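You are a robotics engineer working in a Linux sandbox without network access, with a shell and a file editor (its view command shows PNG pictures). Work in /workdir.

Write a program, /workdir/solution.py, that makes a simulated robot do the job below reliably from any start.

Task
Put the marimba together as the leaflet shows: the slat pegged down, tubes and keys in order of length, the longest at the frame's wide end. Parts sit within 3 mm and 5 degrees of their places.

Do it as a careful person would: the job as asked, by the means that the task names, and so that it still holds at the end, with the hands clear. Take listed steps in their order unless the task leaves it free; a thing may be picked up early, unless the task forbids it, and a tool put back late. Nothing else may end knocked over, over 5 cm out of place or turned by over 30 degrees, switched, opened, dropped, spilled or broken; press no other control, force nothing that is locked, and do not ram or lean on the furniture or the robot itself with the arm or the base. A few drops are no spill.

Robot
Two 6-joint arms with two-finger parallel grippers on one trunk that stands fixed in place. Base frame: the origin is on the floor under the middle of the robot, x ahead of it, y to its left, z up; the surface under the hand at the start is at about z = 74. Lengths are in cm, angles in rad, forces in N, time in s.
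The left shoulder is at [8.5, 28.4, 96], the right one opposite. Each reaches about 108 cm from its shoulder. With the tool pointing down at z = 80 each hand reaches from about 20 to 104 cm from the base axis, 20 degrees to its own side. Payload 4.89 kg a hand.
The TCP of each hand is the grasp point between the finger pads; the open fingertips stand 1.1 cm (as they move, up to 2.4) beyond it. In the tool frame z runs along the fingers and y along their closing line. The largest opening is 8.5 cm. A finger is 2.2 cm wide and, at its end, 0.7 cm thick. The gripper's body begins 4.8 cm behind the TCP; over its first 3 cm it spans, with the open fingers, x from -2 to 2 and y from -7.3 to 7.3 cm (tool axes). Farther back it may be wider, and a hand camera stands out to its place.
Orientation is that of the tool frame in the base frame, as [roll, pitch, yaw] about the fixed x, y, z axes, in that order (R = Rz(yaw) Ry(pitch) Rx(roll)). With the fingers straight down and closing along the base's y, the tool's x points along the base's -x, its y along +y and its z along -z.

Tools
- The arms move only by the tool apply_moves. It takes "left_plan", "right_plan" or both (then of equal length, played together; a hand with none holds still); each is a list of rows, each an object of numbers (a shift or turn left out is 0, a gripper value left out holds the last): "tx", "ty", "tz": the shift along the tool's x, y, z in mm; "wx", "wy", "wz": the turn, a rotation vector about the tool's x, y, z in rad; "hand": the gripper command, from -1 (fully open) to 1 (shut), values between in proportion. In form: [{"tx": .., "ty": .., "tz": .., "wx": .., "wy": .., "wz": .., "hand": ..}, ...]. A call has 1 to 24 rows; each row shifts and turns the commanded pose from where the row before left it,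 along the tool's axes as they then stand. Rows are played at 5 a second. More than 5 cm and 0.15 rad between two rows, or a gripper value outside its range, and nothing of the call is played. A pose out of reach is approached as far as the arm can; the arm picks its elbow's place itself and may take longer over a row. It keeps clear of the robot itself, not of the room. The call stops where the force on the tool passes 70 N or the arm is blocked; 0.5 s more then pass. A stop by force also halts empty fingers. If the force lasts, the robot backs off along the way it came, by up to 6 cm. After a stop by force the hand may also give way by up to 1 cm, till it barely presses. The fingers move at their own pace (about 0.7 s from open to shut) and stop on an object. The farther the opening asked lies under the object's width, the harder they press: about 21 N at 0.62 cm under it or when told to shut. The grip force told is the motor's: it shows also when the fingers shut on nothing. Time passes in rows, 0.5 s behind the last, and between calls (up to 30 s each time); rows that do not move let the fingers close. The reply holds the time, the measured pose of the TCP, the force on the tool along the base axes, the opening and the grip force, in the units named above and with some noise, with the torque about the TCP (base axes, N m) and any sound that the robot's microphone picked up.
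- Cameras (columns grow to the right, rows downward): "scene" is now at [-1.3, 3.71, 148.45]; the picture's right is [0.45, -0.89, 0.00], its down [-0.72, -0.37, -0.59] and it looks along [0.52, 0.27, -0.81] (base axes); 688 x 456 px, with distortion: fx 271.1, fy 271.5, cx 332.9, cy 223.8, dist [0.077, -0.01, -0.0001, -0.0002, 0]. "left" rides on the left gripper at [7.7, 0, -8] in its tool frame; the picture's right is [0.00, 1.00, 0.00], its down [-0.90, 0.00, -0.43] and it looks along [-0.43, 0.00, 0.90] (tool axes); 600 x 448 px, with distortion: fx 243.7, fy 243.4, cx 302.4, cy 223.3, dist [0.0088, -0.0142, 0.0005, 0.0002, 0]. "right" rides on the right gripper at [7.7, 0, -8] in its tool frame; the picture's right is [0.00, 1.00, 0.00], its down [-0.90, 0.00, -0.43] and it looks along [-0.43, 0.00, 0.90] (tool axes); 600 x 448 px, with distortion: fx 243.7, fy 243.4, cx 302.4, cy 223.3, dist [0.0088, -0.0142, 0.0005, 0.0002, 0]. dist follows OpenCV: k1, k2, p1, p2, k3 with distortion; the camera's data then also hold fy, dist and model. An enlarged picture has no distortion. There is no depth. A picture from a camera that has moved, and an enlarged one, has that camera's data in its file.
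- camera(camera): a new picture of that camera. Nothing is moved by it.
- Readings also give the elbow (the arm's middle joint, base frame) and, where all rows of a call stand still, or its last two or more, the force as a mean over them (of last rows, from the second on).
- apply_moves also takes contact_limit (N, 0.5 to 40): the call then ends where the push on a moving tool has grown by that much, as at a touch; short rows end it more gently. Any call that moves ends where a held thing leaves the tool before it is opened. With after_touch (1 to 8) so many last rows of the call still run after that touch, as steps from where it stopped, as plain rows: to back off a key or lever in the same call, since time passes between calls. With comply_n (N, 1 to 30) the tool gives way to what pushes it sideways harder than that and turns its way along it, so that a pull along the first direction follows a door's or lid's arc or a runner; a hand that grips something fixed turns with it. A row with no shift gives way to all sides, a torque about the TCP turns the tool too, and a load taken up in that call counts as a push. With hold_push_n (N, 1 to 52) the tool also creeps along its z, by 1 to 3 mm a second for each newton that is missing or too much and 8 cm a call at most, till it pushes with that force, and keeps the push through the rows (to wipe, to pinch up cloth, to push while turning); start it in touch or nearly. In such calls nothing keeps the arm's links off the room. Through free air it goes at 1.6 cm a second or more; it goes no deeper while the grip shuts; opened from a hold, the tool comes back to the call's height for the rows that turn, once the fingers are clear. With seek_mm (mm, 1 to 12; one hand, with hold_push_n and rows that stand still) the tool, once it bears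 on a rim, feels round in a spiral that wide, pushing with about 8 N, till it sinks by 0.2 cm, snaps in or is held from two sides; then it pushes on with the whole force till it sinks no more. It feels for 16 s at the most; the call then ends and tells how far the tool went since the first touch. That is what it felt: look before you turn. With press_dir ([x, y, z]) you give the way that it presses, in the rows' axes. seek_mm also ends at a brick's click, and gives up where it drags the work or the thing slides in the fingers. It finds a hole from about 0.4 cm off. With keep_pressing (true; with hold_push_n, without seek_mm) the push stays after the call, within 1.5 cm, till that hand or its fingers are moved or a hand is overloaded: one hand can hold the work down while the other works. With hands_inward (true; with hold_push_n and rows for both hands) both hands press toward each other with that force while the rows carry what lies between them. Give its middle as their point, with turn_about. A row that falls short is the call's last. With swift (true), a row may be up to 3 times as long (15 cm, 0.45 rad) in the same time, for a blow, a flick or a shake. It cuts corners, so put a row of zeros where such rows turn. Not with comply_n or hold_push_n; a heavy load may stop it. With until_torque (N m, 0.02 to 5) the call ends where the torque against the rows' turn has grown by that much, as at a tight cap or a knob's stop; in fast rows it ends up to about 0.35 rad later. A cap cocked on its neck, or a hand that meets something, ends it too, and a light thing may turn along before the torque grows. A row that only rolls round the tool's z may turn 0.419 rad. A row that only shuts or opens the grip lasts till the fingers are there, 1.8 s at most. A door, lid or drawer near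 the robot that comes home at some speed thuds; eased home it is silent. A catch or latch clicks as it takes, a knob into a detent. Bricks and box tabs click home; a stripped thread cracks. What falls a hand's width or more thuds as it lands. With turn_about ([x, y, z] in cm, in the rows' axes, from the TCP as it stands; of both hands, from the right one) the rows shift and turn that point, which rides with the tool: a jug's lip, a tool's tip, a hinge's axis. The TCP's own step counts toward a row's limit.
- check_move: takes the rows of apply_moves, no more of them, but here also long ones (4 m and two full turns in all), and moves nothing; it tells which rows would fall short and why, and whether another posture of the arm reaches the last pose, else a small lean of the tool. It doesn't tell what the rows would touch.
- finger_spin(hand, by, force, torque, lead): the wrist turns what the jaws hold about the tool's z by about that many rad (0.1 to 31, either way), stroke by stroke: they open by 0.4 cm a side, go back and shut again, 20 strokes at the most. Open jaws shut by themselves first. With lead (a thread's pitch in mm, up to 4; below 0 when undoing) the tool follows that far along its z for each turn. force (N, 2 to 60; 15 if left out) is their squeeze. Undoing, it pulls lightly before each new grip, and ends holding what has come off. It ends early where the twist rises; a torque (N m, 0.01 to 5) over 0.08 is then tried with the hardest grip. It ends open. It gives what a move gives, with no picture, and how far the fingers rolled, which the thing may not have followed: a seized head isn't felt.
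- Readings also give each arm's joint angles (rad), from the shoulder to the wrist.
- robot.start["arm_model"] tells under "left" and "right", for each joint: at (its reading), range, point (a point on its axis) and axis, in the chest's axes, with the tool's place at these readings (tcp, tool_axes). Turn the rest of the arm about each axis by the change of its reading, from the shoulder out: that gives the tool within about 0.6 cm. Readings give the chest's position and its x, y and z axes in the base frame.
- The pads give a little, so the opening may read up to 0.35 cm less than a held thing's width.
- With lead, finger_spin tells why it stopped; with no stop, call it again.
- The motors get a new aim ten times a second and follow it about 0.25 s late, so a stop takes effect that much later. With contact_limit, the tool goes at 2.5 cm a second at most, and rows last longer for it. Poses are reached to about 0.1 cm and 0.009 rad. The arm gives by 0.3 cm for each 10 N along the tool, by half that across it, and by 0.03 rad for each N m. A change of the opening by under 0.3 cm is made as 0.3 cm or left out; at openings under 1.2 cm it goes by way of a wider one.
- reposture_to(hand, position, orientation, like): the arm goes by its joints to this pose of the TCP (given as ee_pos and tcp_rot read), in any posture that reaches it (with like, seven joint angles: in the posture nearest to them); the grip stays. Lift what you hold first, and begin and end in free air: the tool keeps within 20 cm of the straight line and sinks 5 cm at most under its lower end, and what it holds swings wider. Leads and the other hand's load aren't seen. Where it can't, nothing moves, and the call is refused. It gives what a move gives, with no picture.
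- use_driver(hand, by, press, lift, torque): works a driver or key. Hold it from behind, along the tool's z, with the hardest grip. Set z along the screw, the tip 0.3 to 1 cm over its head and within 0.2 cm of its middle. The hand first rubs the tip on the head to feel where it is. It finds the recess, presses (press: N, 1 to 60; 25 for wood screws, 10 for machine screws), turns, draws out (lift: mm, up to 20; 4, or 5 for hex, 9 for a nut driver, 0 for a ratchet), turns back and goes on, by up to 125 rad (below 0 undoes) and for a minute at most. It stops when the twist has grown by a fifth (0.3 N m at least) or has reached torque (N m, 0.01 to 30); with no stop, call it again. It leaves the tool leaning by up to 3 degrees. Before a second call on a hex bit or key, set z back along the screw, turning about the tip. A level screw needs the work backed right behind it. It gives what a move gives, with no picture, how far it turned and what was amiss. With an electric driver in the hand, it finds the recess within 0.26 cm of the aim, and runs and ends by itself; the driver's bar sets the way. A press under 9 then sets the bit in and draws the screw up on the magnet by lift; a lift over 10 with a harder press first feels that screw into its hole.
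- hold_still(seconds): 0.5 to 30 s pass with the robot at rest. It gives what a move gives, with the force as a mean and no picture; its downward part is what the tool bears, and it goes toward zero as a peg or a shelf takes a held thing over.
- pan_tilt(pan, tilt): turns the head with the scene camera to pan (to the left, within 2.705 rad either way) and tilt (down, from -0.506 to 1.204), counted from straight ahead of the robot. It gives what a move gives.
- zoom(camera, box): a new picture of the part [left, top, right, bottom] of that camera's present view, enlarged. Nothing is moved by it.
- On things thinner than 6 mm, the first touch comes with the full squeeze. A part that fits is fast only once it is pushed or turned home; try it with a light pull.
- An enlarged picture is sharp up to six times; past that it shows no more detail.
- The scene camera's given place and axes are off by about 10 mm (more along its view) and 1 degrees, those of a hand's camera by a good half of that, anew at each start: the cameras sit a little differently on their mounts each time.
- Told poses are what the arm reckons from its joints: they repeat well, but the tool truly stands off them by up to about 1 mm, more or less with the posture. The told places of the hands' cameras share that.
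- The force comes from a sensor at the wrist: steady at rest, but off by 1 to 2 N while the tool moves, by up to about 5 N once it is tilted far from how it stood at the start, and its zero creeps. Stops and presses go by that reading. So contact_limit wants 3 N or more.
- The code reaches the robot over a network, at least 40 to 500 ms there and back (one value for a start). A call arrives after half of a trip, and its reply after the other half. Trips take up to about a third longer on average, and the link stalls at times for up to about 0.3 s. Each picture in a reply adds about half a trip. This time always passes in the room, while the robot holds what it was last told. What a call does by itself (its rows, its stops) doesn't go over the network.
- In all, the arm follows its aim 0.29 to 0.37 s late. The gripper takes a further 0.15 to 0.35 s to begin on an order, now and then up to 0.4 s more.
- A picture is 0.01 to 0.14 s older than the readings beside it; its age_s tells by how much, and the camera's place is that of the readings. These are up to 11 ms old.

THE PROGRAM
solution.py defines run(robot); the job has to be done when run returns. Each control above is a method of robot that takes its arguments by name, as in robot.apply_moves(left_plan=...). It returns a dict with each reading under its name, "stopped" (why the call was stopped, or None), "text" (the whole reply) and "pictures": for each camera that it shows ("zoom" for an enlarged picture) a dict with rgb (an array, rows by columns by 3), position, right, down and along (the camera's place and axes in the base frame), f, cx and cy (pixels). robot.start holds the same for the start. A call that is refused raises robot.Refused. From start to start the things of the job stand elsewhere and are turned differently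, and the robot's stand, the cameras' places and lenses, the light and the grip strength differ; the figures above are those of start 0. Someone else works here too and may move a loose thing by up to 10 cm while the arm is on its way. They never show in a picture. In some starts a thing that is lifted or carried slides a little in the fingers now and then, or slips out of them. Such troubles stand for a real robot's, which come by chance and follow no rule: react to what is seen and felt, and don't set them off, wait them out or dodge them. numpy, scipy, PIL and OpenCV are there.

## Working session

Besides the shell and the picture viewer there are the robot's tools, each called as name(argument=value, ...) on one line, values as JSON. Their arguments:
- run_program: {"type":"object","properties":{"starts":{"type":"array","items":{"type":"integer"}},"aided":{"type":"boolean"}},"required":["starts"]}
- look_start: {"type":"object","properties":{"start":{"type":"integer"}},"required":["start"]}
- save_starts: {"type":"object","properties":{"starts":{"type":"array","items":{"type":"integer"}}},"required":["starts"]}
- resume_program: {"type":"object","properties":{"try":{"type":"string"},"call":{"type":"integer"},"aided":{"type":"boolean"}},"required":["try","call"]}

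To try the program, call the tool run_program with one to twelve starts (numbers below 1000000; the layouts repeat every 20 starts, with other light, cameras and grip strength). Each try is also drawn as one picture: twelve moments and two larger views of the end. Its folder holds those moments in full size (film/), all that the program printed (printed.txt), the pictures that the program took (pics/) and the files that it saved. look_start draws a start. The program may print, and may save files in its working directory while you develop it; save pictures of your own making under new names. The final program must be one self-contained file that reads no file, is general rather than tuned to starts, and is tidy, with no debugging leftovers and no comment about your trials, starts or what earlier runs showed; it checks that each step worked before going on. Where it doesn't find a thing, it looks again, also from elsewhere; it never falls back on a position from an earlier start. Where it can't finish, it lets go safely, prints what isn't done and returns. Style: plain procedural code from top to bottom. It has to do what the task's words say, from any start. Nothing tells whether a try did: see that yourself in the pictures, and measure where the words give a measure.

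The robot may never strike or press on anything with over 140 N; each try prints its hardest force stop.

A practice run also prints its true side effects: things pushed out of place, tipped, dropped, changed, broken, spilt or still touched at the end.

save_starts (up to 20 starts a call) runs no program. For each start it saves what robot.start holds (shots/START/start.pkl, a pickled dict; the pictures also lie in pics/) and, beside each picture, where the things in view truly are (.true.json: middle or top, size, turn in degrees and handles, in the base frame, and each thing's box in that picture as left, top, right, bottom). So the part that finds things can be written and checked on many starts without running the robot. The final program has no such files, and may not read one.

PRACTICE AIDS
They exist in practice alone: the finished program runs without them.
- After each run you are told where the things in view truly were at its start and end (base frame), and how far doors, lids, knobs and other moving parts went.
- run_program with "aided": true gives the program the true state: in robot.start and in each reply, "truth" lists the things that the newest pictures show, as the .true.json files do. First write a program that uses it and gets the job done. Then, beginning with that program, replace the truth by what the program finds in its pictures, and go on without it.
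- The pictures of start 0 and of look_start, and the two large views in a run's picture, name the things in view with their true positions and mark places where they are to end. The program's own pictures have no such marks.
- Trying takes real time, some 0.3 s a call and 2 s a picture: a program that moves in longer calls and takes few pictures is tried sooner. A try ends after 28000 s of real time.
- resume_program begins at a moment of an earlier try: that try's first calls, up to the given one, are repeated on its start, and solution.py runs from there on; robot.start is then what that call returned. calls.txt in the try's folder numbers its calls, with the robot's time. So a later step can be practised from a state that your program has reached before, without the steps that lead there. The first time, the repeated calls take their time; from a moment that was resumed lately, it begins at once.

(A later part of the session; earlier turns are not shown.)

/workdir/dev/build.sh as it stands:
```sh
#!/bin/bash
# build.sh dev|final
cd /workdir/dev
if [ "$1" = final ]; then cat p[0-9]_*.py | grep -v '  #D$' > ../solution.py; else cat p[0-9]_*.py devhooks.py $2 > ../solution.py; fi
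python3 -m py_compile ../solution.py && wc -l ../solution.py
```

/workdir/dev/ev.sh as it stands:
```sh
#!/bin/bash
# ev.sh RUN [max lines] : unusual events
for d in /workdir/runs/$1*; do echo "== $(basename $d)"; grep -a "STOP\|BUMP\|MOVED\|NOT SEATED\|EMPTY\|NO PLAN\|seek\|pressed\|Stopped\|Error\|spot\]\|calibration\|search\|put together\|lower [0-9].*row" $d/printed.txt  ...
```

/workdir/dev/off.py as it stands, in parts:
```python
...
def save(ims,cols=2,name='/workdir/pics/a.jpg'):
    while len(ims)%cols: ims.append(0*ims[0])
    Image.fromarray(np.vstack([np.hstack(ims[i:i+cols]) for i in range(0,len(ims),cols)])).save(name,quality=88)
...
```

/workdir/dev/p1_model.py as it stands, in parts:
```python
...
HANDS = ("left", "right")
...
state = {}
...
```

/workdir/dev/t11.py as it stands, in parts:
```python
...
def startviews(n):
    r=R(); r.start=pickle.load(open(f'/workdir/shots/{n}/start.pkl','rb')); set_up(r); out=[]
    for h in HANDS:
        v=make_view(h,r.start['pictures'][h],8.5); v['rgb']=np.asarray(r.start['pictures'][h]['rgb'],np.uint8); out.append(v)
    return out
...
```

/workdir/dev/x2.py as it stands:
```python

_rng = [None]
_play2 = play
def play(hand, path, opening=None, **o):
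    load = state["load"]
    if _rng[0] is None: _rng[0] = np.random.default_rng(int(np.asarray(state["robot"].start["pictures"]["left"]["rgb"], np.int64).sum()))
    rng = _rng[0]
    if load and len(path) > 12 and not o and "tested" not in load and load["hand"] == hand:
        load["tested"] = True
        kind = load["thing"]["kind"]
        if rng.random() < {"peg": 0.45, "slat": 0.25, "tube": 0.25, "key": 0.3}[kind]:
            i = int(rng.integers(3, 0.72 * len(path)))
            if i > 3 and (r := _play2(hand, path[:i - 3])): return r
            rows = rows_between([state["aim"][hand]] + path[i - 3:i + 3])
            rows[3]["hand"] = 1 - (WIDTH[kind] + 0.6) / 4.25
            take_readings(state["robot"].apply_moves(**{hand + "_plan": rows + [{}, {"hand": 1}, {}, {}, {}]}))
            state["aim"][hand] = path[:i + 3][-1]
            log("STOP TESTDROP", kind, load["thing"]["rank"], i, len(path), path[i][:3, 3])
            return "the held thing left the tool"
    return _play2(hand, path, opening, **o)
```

```bash
cd /workdir/dev; cat t11.py; echo ------; cat t12.py; cat off.py
```

```text
import sys
exec(open('/workdir/dev/vw.py').read())
class R: pass
def startviews(n):
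    r=R(); r.start=pickle.load(open(f'/workdir/shots/{n}/start.pkl','rb')); set_up(r); out=[]
    for h in HANDS:
        v=make_view(h,r.start['pictures'][h],8.5); v['rgb']=np.asarray(r.start['pictures'][h]['rgb'],np.uint8); out.append(v)
    return out
ALL=sorted(int(d.split('/')[-1]) for d in glob.glob('/workdir/shots/*'))
if sys.argv[0]=='t11.py':
    rows=[]
    for n in ALL:
        for k,v in enumerate(startviews(n)):
            g=ground_grid(TABLE); c=state['centre']; m=(abs(g[...,0]-c[0]-3)<12)&(abs(g[...,1]-c[1])<45)
            logs=np.log(cv2.GaussianBlur(v['rgb'].astype(np.float32),(0,0),.7)+6); P=project(v,g); s=sample(logs,P)[m&(sample(free_pixels(v),P)>.9)]
            s=s[s[:,1]>np.median(s[:,1])]; t=s[:,:2]-s[:,1:]
            rows.append([n,k,*np.median(t,axis=0),np.exp(np.median(s[:,1]))-6,*(np.percentile(t,80,axis=0)-np.percentile(t,20,axis=0)),np.median(abs(cv2.Laplacian(v['rgb'][...,1].astype(np.float32),-1)))])
    rows=np.array(rows); np.save('light.npy',rows)
    for j,name in enumerate(('red','yellow','G','spread r','spread y','grain'),2):
        o=rows[rows[:,j].argsort()]; print(name,np.percentile(o[:,j],[5,50,95]),' '.join(f"{int(a[0])}{'lr'[int(a[1])]}:{a[j]:.2f}" for a in np.r_[o[:4],o[-7:]]))
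------
exec(open('/workdir/dev/vw.py').read())
for r,n in (('021_start41',56),('021_start50',31),('021_start50',43),('017_start14',53),('017_start38',47),('017_start31',27),('021_start40',15),('021_start44',15)):
    getv(r,n); step=open_steps()[0]
    if 'work area' not in state: note_work_area()
    if not [t for t in loose_things() if (t['kind'],t['rank'])==(step['kind'],step['rank'])]:
        vs=[getv(r,k,True) for k in (n,n+1)]; find(step['kind'],vs)
    th=[t for t in loose_things() if (t['kind'],t['rank'])==(step['kind'],step['rank'])][0]
    t=time.time(); p=plan_move(th,step) or plan_detour(th,step)
    print(r,n,step['name'],p and (p['thing']['kind'],p['hand'],round(p['cost'],1),list(p['place'])[0],dev_pose(p['thing']['pose']@p['grip']),p['hold'][:3,3]),f'{time.time()-t:.0f}s',flush=True)
    if r in('021_start41','021_start50'):
        t=time.time(); s=plan_sweep(th); print('  sweep',middle_of(th),s and (s[0],dev_pose(s[1]@shift(z=2.4)),dev_pose(s[2]@shift(z=2.4))),f'{time.time()-t:.0f}s',flush=True)
v=getv('021_start49',19); print(drop_moved_things(v,things_of('slat')[0]))
import pickle,glob,sys,time
from PIL import Image
for f in sorted(glob.glob('/workdir/dev/p[0-9]_*.py')): exec(compile(open(f).read(),f,'exec'))
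np.set_printoptions(precision=2,suppress=True,linewidth=200)
def reset():
    state.clear()
    state.update(things=[],white={},calibrated=set(),mount={h:np.eye(4) for h in HANDS},camera={},bare=np.zeros(ground_grid(0).shape[:2],bool))
def loadv(f,h):
    p=pickle.load(open(f,'rb'))
    if h not in state['camera']:
        C=shift(*CAMERA_IN_TOOL);C[:3,:3]=p['tool'][1].T@told_camera(p)[:3,:3];state['camera'][h]=C
    v=make_view(h,p,p.get('opening',8.5));v['rgb']=p['rgb'];return v
def overlay(v,things,sc=2,mask=True):
    im=cv2.resize(v['rgb'],None,fx=sc,fy=sc,interpolation=cv2.INTER_CUBIC)
    if mask:
        cs,_=cv2.findContours(cv2.resize(free_pixels(v),None,fx=sc,fy=sc).round().astype(np.uint8),cv2.RETR_LIST,cv2.CHAIN_APPROX_SIMPLE);cv2.drawContours(im,cs,-1,(80,120,255))
    for t in things:
        if t['kind']=='leaflet':
            for q in project(v,skin_of(t)[::7]): cv2.circle(im,tuple(int(a) for a in q*sc),1,(255,255,0),-1)
            continue
        e=match_edges(t,v,[o for o in things if o is not t],2.)
        if e is None: continue
        for q,o,tr in zip(e['pixel'],e['offset'],e['trust']):
            cv2.circle(im,tuple(np.round(((q+.5)*sc-.5)*16).astype(int).tolist()),14,(0,255,255) if abs(o)<1.3 and tr>.5 else (255,0,255),-1,cv2.LINE_AA,4)
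    return im
def save(ims,cols=2,name='/workdir/pics/a.jpg'):
    while len(ims)%cols: ims.append(0*ims[0])
    Image.fromarray(np.vstack([np.hstack(ims[i:i+cols]) for i in range(0,len(ims),cols)])).save(name,quality=88)
NAMES=['longest','second longest','third longest','middle','third shortest','second shortest','shortest']
def tname(t): return {'frame':'marimba frame','slat':'tube slat','peg':'slat peg','tube':NAMES[t['rank']]+' bamboo tube','key':NAMES[t['rank']]+' marimba key'}.get(t['kind'])
def terr(t,truth):
    c=[middle_of(t)-q['centre'] for q in truth if q['name']==tname(t)]
    return min(c,key=np.linalg.norm) if c else None
```

```bash
cd /workdir/dev; cat > t13.py <<'E'
exec(open('/workdir/dev/t11.py').read())
ims=[]
for n in (46,57,124,184,152,122):
    vs=startviews(n); v=vs[0]
    print(n,{h:state['white'][h] for h in HANDS},[round(float((x['maps']['table']>.5).mean()),2) for x in vs])
    m=v['maps']; seg=np.zeros(v['rgb'].shape,np.float32)
    for k,c in (('table',(200,200,200)),('dark',(0,0,160)),('wood',(150,70,0)),('bamboo',(0,200,0)),('beech',(255,200,120)),('red',(255,0,0)),('paper',(0,255,255))):
        seg=seg*(1-m[k][...,None])+m[k][...,None]*np.array(c)
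    ims+= [cv2.resize(v['rgb'],None,fx=.6,fy=.6),cv2.resize(seg.astype(np.uint8),None,fx=.6,fy=.6)]
save(ims,4)
E
python3 t13.py
```

```text
46 {'left': array([0.16, 0.31], dtype=float32), 'right': array([0.09, 0.19], dtype=float32)} [0.53, 0.44]
57 {'left': array([0.16, 0.25], dtype=float32), 'right': array([0.05, 0.18], dtype=float32)} [0.52, 0.44]
124 {'left': array([0.05, 0.19], dtype=float32), 'right': array([0.07, 0.19], dtype=float32)} [0.53, 0.36]
184 {'left': array([0.  , 0.14], dtype=float32), 'right': array([-0.04,  0.1 ], dtype=float32)} [0.5, 0.42]
152 {'left': array([0.09, 0.28], dtype=float32), 'right': array([0.18, 0.25], dtype=float32)} [0.48, 0.41]
122 {'left': array([0.03, 0.18], dtype=float32), 'right': array([0.04, 0.18], dtype=float32)} [0.43, 0.43]
```

View /workdir/pics/a.jpg

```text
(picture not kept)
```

```bash
cd /workdir/dev; ./build.sh dev
```

```text
1916 ../solution.py
```

run_program(starts=[46,57,124,184,152,122,190,119], aided=true)

```text
start 46: the program ran to its end; ended at 1295 s after 562 calls; force stops 0; side effects: none; picture: runs/027_start46/film.png
truly, at the start (base frame, cm): marimba frame middle [52.0, 7.4, 81.7], turned -90.0 degrees; tube slat middle [34.6, 9.1, 74.4], turned -83.0 degrees; slat peg middle [44.1, -15.3, 76.1], turned 123.0 degrees; slat peg middle [45.7, -21.3, 76.1], turned -38.0 degrees; longest bamboo tube middle [31.1, -19.5, 79.8], turned -80.0 degrees; longest marimba key middle [54.8, 48.3, 74.5], turned -2.0 degrees; second longest bamboo tube middle [37.9, 53.6, 79.3], turned -144.0 degrees; second longest marimba key middle [44.4, 47.0, 74.5], turned 4.0 degrees; third longest bamboo tube middle [36.9, -17.9, 78.9], turned -109.0 degrees; third longest marimba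 key middle [64.0, 38.7, 74.5], turned 18.0 degrees; middle bamboo tube middle [37.4, 33.1, 78.4], turned -21.0 degrees; middle marimba key middle [56.5, -23.5, 74.5], turned 0.0 degrees; third shortest bamboo tube middle [40.2, -38.4, 78.0], turned 178.0 degrees; third shortest marimba key middle [49.8, 43.5, 74.5], turned 0.0 degrees; second shortest bamboo tube middle [35.0, 46.5, 77.5], turned 123.0 degrees; second shortest marimba key middle [68.1, -25.1, 74.5], turned 133.0 degrees
truly, at the end (base frame, cm): marimba frame middle [52.0, 7.4, 81.7], turned -90.0 degrees; tube slat middle [52.1, 7.4, 84.9], turned -90.0 degrees; slat peg middle [52.1, -11.0, 84.9], turned 59.0 degrees; slat peg middle [52.1, 25.8, 84.9], turned -8.0 degrees; longest bamboo tube middle [52.1, 21.8, 81.4], turned -35.0 degrees; longest marimba key middle [52.0, 21.8, 88.2], turned -90.0 degrees; second longest bamboo tube middle [52.2, 17.0, 81.8], turned -114.0 degrees; second longest marimba key middle [52.0, 17.0, 88.2], turned -90.0 degrees; third longest bamboo tube middle [52.1, 12.3, 82.3], turned -108.0 degrees; third longest marimba key middle [52.1, 12.3, 88.2], turned 90.0 degrees; middle marimba key middle [52.1, 7.4, 88.2], turned 90.0 degrees; third shortest bamboo tube middle [52.2, 2.5, 83.2], turned -156.0 degrees; third shortest marimba key middle [52.0, 2.6, 88.2], turned -90.0 degrees; second shortest bamboo tube middle [52.2, -2.3, 83.6], turned 137.0 degrees; second shortest marimba key middle [52.1, -2.2, 88.2], turned 90.0 degrees; shortest bamboo tube middle [52.2, -7.1, 84.1], turned 117.0 degrees

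start 57: the program ran to its end; ended at 1238 s after 582 calls; force stops 0; side effects: none; picture: runs/027_start57/film.png
truly, at the start (base frame, cm): marimba frame middle [60.4, 15.2, 81.7], turned -86.0 degrees; tube slat middle [44.3, 15.8, 74.4], turned -95.0 degrees; slat peg middle [45.0, -9.4, 76.1], turned 6.0 degrees; slat peg middle [39.6, -29.2, 74.8], turned 89.0 degrees; longest bamboo tube middle [38.1, -10.1, 79.8], turned 91.0 degrees; longest marimba key middle [60.8, 51.2, 74.5], turned 5.0 degrees; second longest bamboo tube middle [38.7, 62.6, 79.3], turned -30.0 degrees; second longest marimba key middle [47.0, 50.8, 74.5], turned 4.0 degrees; third longest bamboo tube middle [49.8, -9.8, 78.9], turned 10.0 degrees; third longest marimba key middle [86.3, 36.6, 74.5], turned 84.0 degrees; middle bamboo tube middle [39.1, 41.2, 78.4], turned -98.0 degrees; middle marimba key middle [62.1, -22.6, 74.5], turned 0.0 degrees; third shortest bamboo tube middle [39.4, -25.2, 78.0], turned -120.0 degrees; third shortest marimba key middle [53.4, 48.6, 74.5], turned -8.0 degrees; second shortest bamboo tube middle [40.7, 52.6, 77.5], turned -81.0 degrees; second shortest marimba key middle [74.2, -16.1, 74.5], turned 6.0 degrees
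truly, at the end (base frame, cm): marimba frame middle [60.4, 15.3, 81.7], turned -86.0 degrees; tube slat middle [60.4, 15.3, 84.9], turned -86.0 degrees; slat peg middle [59.3, 33.6, 84.9], turned 71.0 degrees; slat peg middle [61.6, -3.1, 84.9], turned 128.0 degrees; longest bamboo tube middle [59.6, 29.7, 81.4], turned 64.0 degrees; longest marimba key middle [59.4, 29.5, 88.2], turned -86.0 degrees; second longest bamboo tube middle [59.9, 24.8, 81.8], turned 3.0 degrees; second longest marimba key middle [59.8, 24.8, 88.2], turned -86.0 degrees; third longest bamboo tube middle [60.1, 20.1, 82.3], turned -1.0 degrees; third longest marimba key middle [60.2, 20.1, 88.2], turned 94.0 degrees; middle bamboo tube middle [60.4, 15.2, 82.7], turned -79.0 degrees; middle marimba key middle [60.5, 15.3, 88.2], turned -86.0 degrees; third shortest bamboo tube middle [60.8, 10.5, 83.2], turned -116.0 degrees; third shortest marimba key middle [60.8, 10.5, 88.2], turned -86.0 degrees; second shortest bamboo tube middle [61.0, 5.7, 83.6], turned -63.0 degrees; second shortest marimba key middle [61.0, 5.6, 88.2], turned 94.0 degrees

start 124: the program ran to its end; ended at 1052 s after 506 calls; force stops 0; side effects: none; picture: runs/027_start124/film.png
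truly, at the start (base frame, cm): marimba frame middle [54.0, 24.3, 81.7], turned -91.0 degrees; tube slat middle [36.9, 24.5, 74.4], turned -89.0 degrees; slat peg middle [35.1, -14.5, 76.1], turned 52.0 degrees; slat peg middle [45.9, -21.3, 76.1], turned -19.0 degrees; longest bamboo tube middle [32.6, -0.8, 79.8], turned 0.0 degrees; longest marimba key middle [55.6, 63.7, 74.5], turned 1.0 degrees; second longest marimba key middle [38.0, 58.4, 74.5], turned 8.0 degrees; third longest bamboo tube middle [42.7, -4.2, 78.9], turned -87.0 degrees; third longest marimba key middle [65.8, 62.6, 74.5], turned -174.0 degrees; middle bamboo tube middle [31.3, 49.6, 78.4], turned -169.0 degrees; middle marimba key middle [57.0, -12.0, 74.5], turned -7.0 degrees; third shortest bamboo tube middle [38.3, -27.7, 78.0], turned 33.0 degrees; third shortest marimba key middle [45.4, 62.6, 74.5], turned -6.0 degrees; second shortest bamboo tube middle [30.1, 56.0, 77.5], turned -95.0 degrees; second shortest marimba key middle [70.7, -14.1, 74.5], turned -27.0 degrees; shortest bamboo tube middle [33.7, -7.9, 77.1], turned -128.0 degrees
truly, at the end (base frame, cm): marimba frame middle [54.0, 24.3, 81.7], turned -91.0 degrees; tube slat middle [54.1, 24.3, 84.9], turned -91.0 degrees; slat peg middle [53.7, 5.8, 84.9], turned 96.0 degrees; slat peg middle [54.4, 42.7, 84.9], turned 24.0 degrees; longest bamboo tube middle [54.4, 38.7, 81.4], turned -31.0 degrees; longest marimba key middle [54.3, 38.6, 88.2], turned -91.0 degrees; second longest bamboo tube middle [54.3, 33.8, 81.8], turned 173.0 degrees; second longest marimba key middle [54.3, 33.8, 88.2], turned -91.0 degrees; third longest bamboo tube middle [54.2, 29.2, 82.3], turned -103.0 degrees; third longest marimba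 key middle [54.1, 29.0, 88.2], turned -91.0 degrees; middle bamboo tube middle [54.1, 24.3, 82.7], turned -156.0 degrees; middle marimba key middle [54.1, 24.3, 88.2], turned 89.0 degrees; third shortest bamboo tube middle [54.0, 19.5, 83.2], turned 32.0 degrees; third shortest marimba key middle [54.0, 19.5, 88.2], turned -91.0 degrees; second shortest bamboo tube middle [53.8, 14.7, 83.6], turned -96.0 degrees; second shortest marimba key middle [53.9, 14.7, 88.2], turned -92.0 degrees

start 184: the program ran to its end; ended at 1227 s after 538 calls; force stops 0; side effects: none; picture: runs/027_start184/film.png
truly, at the start (base frame, cm): marimba frame middle [54.0, 24.3, 81.7], turned -91.0 degrees; tube slat middle [36.9, 24.5, 74.4], turned -89.0 degrees; slat peg middle [35.1, -14.5, 76.1], turned 52.0 degrees; slat peg middle [45.9, -21.3, 76.1], turned -19.0 degrees; longest bamboo tube middle [32.6, -0.8, 79.8], turned 0.0 degrees; longest marimba key middle [55.6, 63.7, 74.5], turned 1.0 degrees; second longest marimba key middle [38.0, 58.4, 74.5], turned 8.0 degrees; third longest bamboo tube middle [42.7, -4.2, 78.9], turned -87.0 degrees; third longest marimba key middle [65.9, 62.5, 74.5], turned -174.0 degrees; middle bamboo tube middle [31.3, 49.6, 78.4], turned -169.0 degrees; middle marimba key middle [57.0, -12.1, 74.5], turned -7.0 degrees; third shortest bamboo tube middle [38.3, -27.7, 78.0], turned 33.0 degrees; third shortest marimba key middle [45.4, 62.6, 74.5], turned -6.0 degrees; second shortest marimba key middle [70.7, -14.1, 74.5], turned -27.0 degrees; shortest bamboo tube middle [33.7, -7.9, 77.1], turned -128.0 degrees; shortest marimba key middle [50.9, -11.1, 74.5], turned 1.0 degrees
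truly, at the end (base frame, cm): marimba frame middle [54.0, 24.2, 81.7], turned -91.0 degrees; tube slat middle [54.1, 24.2, 84.9], turned -91.0 degrees; slat peg middle [53.7, 5.8, 84.9], turned 34.0 degrees; slat peg middle [54.4, 42.6, 84.9], turned 18.0 degrees; longest bamboo tube middle [54.4, 38.5, 81.4], turned -26.0 degrees; longest marimba key middle [54.3, 38.6, 88.2], turned -91.0 degrees; second longest bamboo tube middle [54.2, 33.7, 81.8], turned 173.0 degrees; second longest marimba key middle [54.2, 33.8, 88.2], turned -91.0 degrees; third longest bamboo tube middle [54.2, 29.0, 82.3], turned -103.0 degrees; third longest marimba key middle [54.1, 29.0, 88.2], turned -91.0 degrees; middle bamboo tube middle [54.1, 24.1, 82.7], turned -156.0 degrees; middle marimba key middle [54.1, 24.2, 88.2], turned 89.0 degrees; third shortest bamboo tube middle [54.0, 19.4, 83.2], turned 32.0 degrees; third shortest marimba key middle [54.0, 19.4, 88.2], turned -91.0 degrees; second shortest bamboo tube middle [53.9, 14.5, 83.6], turned -96.0 degrees; second shortest marimba key middle [53.8, 14.6, 88.2], turned -91.0 degrees

start 152: the program ran to its end; ended at 1105 s after 533 calls; force stops 0; side effects: none; picture: runs/027_start152/film.png
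truly, at the start (base frame, cm): marimba frame middle [60.9, 30.2, 81.7], turned -89.0 degrees; tube slat middle [38.9, 30.7, 74.4], turned -86.0 degrees; slat peg middle [45.0, -12.1, 76.1], turned -63.0 degrees; slat peg middle [51.8, -21.9, 76.1], turned 30.0 degrees; longest bamboo tube middle [41.0, 2.6, 79.8], turned 7.0 degrees; longest marimba key middle [60.2, 71.6, 74.5], turned -176.0 degrees; second longest bamboo tube middle [47.7, 81.0, 79.3], turned 70.0 degrees; second longest marimba key middle [46.9, 61.2, 74.5], turned -5.0 degrees; third longest bamboo tube middle [48.4, 5.0, 78.9], turned 167.0 degrees; third longest marimba key middle [76.4, 71.3, 74.5], turned 173.0 degrees; middle bamboo tube middle [37.2, 53.8, 78.4], turned -93.0 degrees; middle marimba key middle [65.6, -9.9, 74.5], turned 171.0 degrees; third shortest bamboo tube middle [40.6, -18.3, 78.0], turned -56.0 degrees; third shortest marimba key middle [53.6, 66.9, 74.5], turned -6.0 degrees; second shortest bamboo tube middle [38.5, 67.7, 77.5], turned -152.0 degrees; second shortest marimba key middle [73.6, 2.9, 74.5], turned 180.0 degrees
truly, at the end (base frame, cm): marimba frame middle [60.9, 30.2, 81.7], turned -89.0 degrees; tube slat middle [60.8, 30.3, 84.9], turned -89.0 degrees; slat peg middle [61.1, 11.8, 84.9], turned -100.0 degrees; slat peg middle [60.6, 48.6, 84.9], turned 57.0 degrees; longest bamboo tube middle [60.5, 44.7, 81.4], turned -18.0 degrees; longest marimba key middle [60.6, 44.6, 88.2], turned 91.0 degrees; second longest bamboo tube middle [60.6, 39.9, 81.8], turned 100.0 degrees; second longest marimba key middle [60.7, 39.8, 88.2], turned -89.0 degrees; third longest bamboo tube middle [60.6, 35.0, 82.3], turned 138.0 degrees; third longest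 marimba key middle [60.8, 35.0, 88.2], turned 91.0 degrees; middle marimba key middle [60.9, 30.2, 88.2], turned 91.0 degrees; third shortest bamboo tube middle [60.9, 25.4, 83.2], turned -71.0 degrees; third shortest marimba key middle [60.9, 25.3, 88.2], turned -89.0 degrees; second shortest bamboo tube middle [60.9, 20.6, 83.6], turned -155.0 degrees; second shortest marimba key middle [61.0, 20.5, 88.2], turned 91.0 degrees; shortest bamboo tube middle [61.0, 15.9, 84.1], turned -56.0 degrees

start 122: the program ran to its end; ended at 1153 s after 535 calls; force stops 0; side effects: none; picture: runs/027_start122/film.png
truly, at the start (base frame, cm): marimba frame middle [62.1, 16.3, 81.7], turned -83.0 degrees; tube slat middle [44.7, 15.5, 74.4], turned -94.0 degrees; slat peg middle [55.2, -17.0, 76.1], turned 151.0 degrees; slat peg middle [48.2, -30.6, 76.1], turned 95.0 degrees; longest bamboo tube middle [44.5, -12.9, 79.8], turned -62.0 degrees; longest marimba key middle [65.6, 53.0, 74.5], turned 0.0 degrees; second longest bamboo tube middle [44.6, 57.9, 79.3], turned 4.0 degrees; second longest marimba key middle [52.7, 57.3, 74.5], turned -178.0 degrees; third longest bamboo tube middle [52.3, -9.6, 78.9], turned -44.0 degrees; third longest marimba key middle [81.6, 51.4, 74.5], turned -84.0 degrees; middle bamboo tube middle [41.5, 40.6, 78.4], turned -99.0 degrees; middle marimba key middle [66.8, -20.7, 74.5], turned 5.0 degrees; third shortest bamboo tube middle [42.5, -31.3, 78.0], turned 155.0 degrees; third shortest marimba key middle [60.2, 51.1, 74.5], turned -3.0 degrees; second shortest bamboo tube middle [42.1, 47.4, 77.5], turned -157.0 degrees; second shortest marimba key middle [72.5, -14.8, 74.5], turned -2.0 degrees
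truly, at the end (base frame, cm): marimba frame middle [62.2, 16.3, 81.7], turned -83.0 degrees; tube slat middle [62.2, 16.4, 84.9], turned -83.0 degrees; slat peg middle [59.9, 34.6, 84.9], turned -156.0 degrees; slat peg middle [64.5, -1.9, 84.9], turned 88.0 degrees; longest bamboo tube middle [60.4, 30.6, 81.4], turned -84.0 degrees; longest marimba key middle [60.4, 30.6, 88.2], turned -83.0 degrees; second longest bamboo tube middle [61.1, 25.9, 81.8], turned 29.0 degrees; second longest marimba key middle [61.0, 25.8, 88.2], turned 97.0 degrees; third longest bamboo tube middle [61.5, 21.2, 82.3], turned -52.0 degrees; third longest marimba key middle [61.7, 21.1, 88.2], turned -83.0 degrees; middle bamboo tube middle [62.2, 16.4, 82.7], turned -76.0 degrees; middle marimba key middle [62.2, 16.3, 88.2], turned -83.0 degrees; third shortest bamboo tube middle [62.8, 11.6, 83.2], turned 176.0 degrees; third shortest marimba key middle [62.8, 11.5, 88.2], turned -83.0 degrees; second shortest bamboo tube middle [63.4, 6.8, 83.6], turned -135.0 degrees; second shortest marimba key middle [63.4, 6.8, 88.2], turned -83.0 degrees

start 190: the program ran to its end; ended at 1106 s after 499 calls; force stops 0; side effects: none; picture: runs/027_start190/film.png
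truly, at the start (base frame, cm): marimba frame middle [57.4, 20.4, 81.7], turned -83.0 degrees; tube slat middle [38.2, 24.0, 74.4], turned -84.0 degrees; slat peg middle [48.6, -6.7, 76.1], turned -79.0 degrees; slat peg middle [49.6, -12.3, 76.1], turned -161.0 degrees; longest bamboo tube middle [38.2, 0.2, 79.8], turned 31.0 degrees; longest marimba key middle [63.6, 57.8, 74.5], turned -2.0 degrees; second longest bamboo tube middle [43.6, 63.1, 79.3], turned 178.0 degrees; second longest marimba key middle [49.2, 53.6, 74.5], turned 0.0 degrees; third longest bamboo tube middle [43.2, -8.8, 78.9], turned 30.0 degrees; third longest marimba key middle [76.5, 53.6, 74.5], turned 2.0 degrees; middle bamboo tube middle [36.3, 48.0, 78.4], turned -15.0 degrees; middle marimba key middle [60.5, -13.0, 74.5], turned 2.0 degrees; third shortest bamboo tube middle [41.8, -33.0, 78.0], turned -12.0 degrees; third shortest marimba key middle [56.3, 52.5, 74.5], turned 16.0 degrees; second shortest bamboo tube middle [43.7, 49.8, 77.5], turned 27.0 degrees; second shortest marimba key middle [71.2, -15.5, 74.5], turned -20.0 degrees
truly, at the end (base frame, cm): marimba frame middle [57.4, 20.4, 81.7], turned -83.0 degrees; tube slat middle [57.4, 20.4, 84.9], turned -83.0 degrees; slat peg middle [55.3, 38.7, 84.9], turned -86.0 degrees; slat peg middle [59.6, 2.2, 84.9], turned 116.0 degrees; longest bamboo tube middle [55.7, 34.7, 81.4], turned 7.0 degrees; longest marimba key middle [55.7, 34.7, 88.2], turned -83.0 degrees; second longest bamboo tube middle [56.4, 29.9, 81.8], turned -160.0 degrees; second longest marimba key middle [56.3, 29.9, 88.2], turned -83.0 degrees; third longest bamboo tube middle [56.8, 25.2, 82.3], turned 20.0 degrees; third longest marimba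 key middle [56.8, 25.2, 88.2], turned -83.0 degrees; middle bamboo tube middle [57.4, 20.5, 82.7], turned 7.0 degrees; middle marimba key middle [57.4, 20.4, 88.2], turned -83.0 degrees; third shortest bamboo tube middle [58.0, 15.7, 83.2], turned 9.0 degrees; third shortest marimba key middle [58.0, 15.6, 88.2], turned 97.0 degrees; second shortest bamboo tube middle [58.5, 10.9, 83.6], turned 49.0 degrees; second shortest marimba key middle [58.5, 10.8, 88.2], turned -83.0 degrees

start 119: the program ran to its end; ended at 1233 s after 548 calls; force stops 0; side effects: none; picture: runs/027_start119/film.png
truly, at the start (base frame, cm): marimba frame middle [55.1, 18.9, 81.7], turned -84.0 degrees; tube slat middle [38.6, 20.0, 74.4], turned -90.0 degrees; slat peg middle [49.8, -8.9, 76.1], turned -34.0 degrees; slat peg middle [47.6, -29.8, 76.1], turned -14.0 degrees; longest bamboo tube middle [37.9, -5.3, 79.8], turned -112.0 degrees; longest marimba key middle [61.0, 56.5, 74.5], turned 7.0 degrees; second longest bamboo tube middle [38.3, 58.4, 79.3], turned -124.0 degrees; second longest marimba key middle [48.8, 59.0, 74.5], turned -2.0 degrees; third longest bamboo tube middle [44.3, -10.5, 78.9], turned -63.0 degrees; third longest marimba key middle [86.1, 52.0, 74.5], turned 108.0 degrees; middle bamboo tube middle [45.4, 45.2, 78.4], turned 81.0 degrees; middle marimba key middle [59.9, -13.9, 74.5], turned 0.0 degrees; third shortest bamboo tube middle [38.8, -24.7, 78.0], turned -18.0 degrees; third shortest marimba key middle [54.1, 52.5, 74.5], turned 1.0 degrees; second shortest bamboo tube middle [36.8, 48.1, 77.5], turned 115.0 degrees; second shortest marimba key middle [68.6, -15.3, 74.5], turned -169.0 degrees
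truly, at the end (base frame, cm): marimba frame middle [55.1, 18.9, 81.7], turned -84.0 degrees; tube slat middle [55.0, 18.9, 84.9], turned -84.0 degrees; slat peg middle [53.3, 37.2, 84.9], turned -44.0 degrees; slat peg middle [56.8, 0.6, 84.9], turned -6.0 degrees; longest bamboo tube middle [53.6, 33.2, 81.4], turned -136.0 degrees; longest marimba key middle [53.6, 33.3, 88.2], turned -85.0 degrees; second longest bamboo tube middle [54.1, 28.4, 81.8], turned -103.0 degrees; second longest marimba key middle [54.2, 28.4, 88.2], turned -85.0 degrees; third longest bamboo tube middle [54.5, 23.6, 82.3], turned -73.0 degrees; third longest marimba key middle [54.6, 23.7, 88.2], turned 96.0 degrees; middle bamboo tube middle [55.0, 18.9, 82.7], turned 71.0 degrees; middle marimba key middle [55.1, 18.9, 88.2], turned -84.0 degrees; third shortest bamboo tube middle [55.5, 14.1, 83.2], turned -13.0 degrees; third shortest marimba key middle [55.5, 14.2, 88.2], turned -84.0 degrees; second shortest bamboo tube middle [55.9, 9.3, 83.6], turned 136.0 degrees; second shortest marimba key middle [56.1, 9.3, 88.2], turned -84.0 degrees
```

```bash
cd /workdir/dev; ./ev.sh 027 12; for d in ../runs/027*; do echo $d $(grep -a "found" $d/printed.txt | awk '{print $3,$4,$5}' | sort -k3 -n | head -3 | tr '\n' ';') $(grep -a "  load " $d/printed.txt | grep -av start | awk '{print $3}' | sort -n | head -3 | tr '\n' ' ') "|" $(grep -a " SEATED" $d/printed.txt | awk '{print $5}' | sort -n | head -3| tr '\n' ' '); done
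```

```text
== 027_start119
306/64 MOVED [[tube 6]]
311/65 search {'tube'} [37.65 -14.89 33 0] [[6]]
313/66 search {'tube'} [42.65 -23.89 33 .80] [[]]
The marimba is put together.
== 027_start122
117/31 lower 2.00 2.44 [.50 -.40 -.10] row 15
122/31 seek .00 row 4: it sank and bears again, or i
The marimba is put together.
== 027_start124
82/25 lower 2.00 2.42 [.60 .10 1.20] row 14:
83/25 lower 2.00 2.41 [.80 .50 1.10] row 5: 
196/46 lower 6.80 7.35 [.30 -.40 .10] row 15:
197/46 lower 6.80 7.35 [.50 -.50 .00] row 4: 
The marimba is put together.
== 027_start152
168/41 lower 7.70 8.30 [.60 -.60 .30] row 14:
169/41 lower 7.70 8.29 [.20 -.50 .70] row 5: 
172/41 lower 7.70 8.29 [-.30 -.80 .20] row 4: 
228/52 lower 5.90 6.51 [.30 -.50 .10] row 14:
229/52 lower 5.90 6.50 [-.10 -.70 .00] row 4: 
The marimba is put together.
== 027_start184
92/28 MOVED [[tube 6]]
96/29 search {'tube'} [33.74 -7.98 33 0] [[6]]
98/30 search {'tube'} [38.74 -16.98 33 .80] [[]]
118/34 lower 2.00 2.39 [-.80 -.20 1.20] row 14
119/34 lower 2.00 2.39 [-2.18 -1.41 8.34] row 6:
404/84 STOP left row 6: the held thing left the tool [65.82 62.46 91.70 -1.46 .00] [54.18 28.98 94.05 -.02 .00] .00 [.62 .98 -.39]
404/84 EMPTY HAND False
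408/85 search {'key'} [65.82 62.47 33 0] [[2]]
410/86 search {'key'} [70.82 53.47 33 .80] [[]]
The marimba is put together.
== 027_start190
The marimba is put together.
== 027_start46
161/36 lower 8.60 9.18 [-.10 -.40 .70] row 15
162/36 lower 8.60 9.18 [.20 -.20 -.10] row 4:
314/61 lower 4.10 4.65 [-.20 .20 -.30] row 14:
The marimba is put together.
== 027_start57
43/16 STOP right row 4: the held thing left the tool [44.41 18.08 88.56 1.48 .01] [60.27 17.57 94.03 1.64 .00] .00 [-.34 .36 -.20]
43/16 EMPTY HAND False
49/17 search {'slat'} [44.19 15.73 33 0] [[0]]
51/18 search {'slat'} [49.19 6.73 33 .80] [[]]
154/35 lower 2.00 2.70 [-2.00 1.00 .10] row 12
155/35 lower 2.00 2.62 [-2.20 1.30 .00] row 6:
158/35 lower 2.00 2.61 [-2.50 .80 .60] row 5:
171/36 pressed -.06
394/76 STOP left row 5: the held thing left the tool [60.80 51.21 89.22 1.65 .01] [59.51 29.65 94.07 .06 .00] .00 [.60 -.10 .17]
394/76 EMPTY HAND False
398/77 search {'key'} [60.80 51.22 33 0] [[0]]
400/78 search {'key'} [65.80 42.22 33 .80] [[]]
../runs/027_start119 tube 6 0.85;frame 0 0.86;tube 3 0.87; 0.79 0.82 0.82 | 0.86 0.87 0.88
../runs/027_start122 tube 1 0.79;tube 6 0.81;tube 5 0.82; 0.83 0.86 0.86 | 0.79 0.83 0.84
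../runs/027_start124 block 0 0.71;key 6 0.79;tube 1 0.83; 0.78 0.80 0.82 | 0.85 0.85 0.88
../runs/027_start152 tube 0 0.80;tube 6 0.80;block 0 0.81; 0.74 0.80 0.80 | 0.77 0.83 0.83
../runs/027_start184 block 0 0.71;tube 1 0.80;tube 5 0.82; 0.81 0.83 0.84 | 0.81 0.83 0.86
../runs/027_start190 block 0 0.78;frame 0 0.80;tube 2 0.84; 0.83 0.84 0.85 | 0.83 0.83 0.84
../runs/027_start46 frame 0 0.78;tube 1 0.78;tube 4 0.78; 0.72 0.78 0.79 | 0.78 0.78 0.80
../runs/027_start57 tube 3 0.84;tube 2 0.85;tube 5 0.85; 0.71 0.72 0.72 | 0.73 0.78 0.78
```

```bash
cd /workdir/dev; ./build.sh final; cp ../solution.py final_v2.py; sed -i 's/{"peg": 0.45, "slat": 0.25, "tube": 0.25, "key": 0.3}/{"peg": 0.45, "slat": 0.25, "tube": 0.2, "key": 0.25}/; s/0.72 \* len(path)/0.58 * len(path)/' x2.py; ./build.sh dev x2.py
```

```text
1837 ../solution.py
1936 ../solution.py
```

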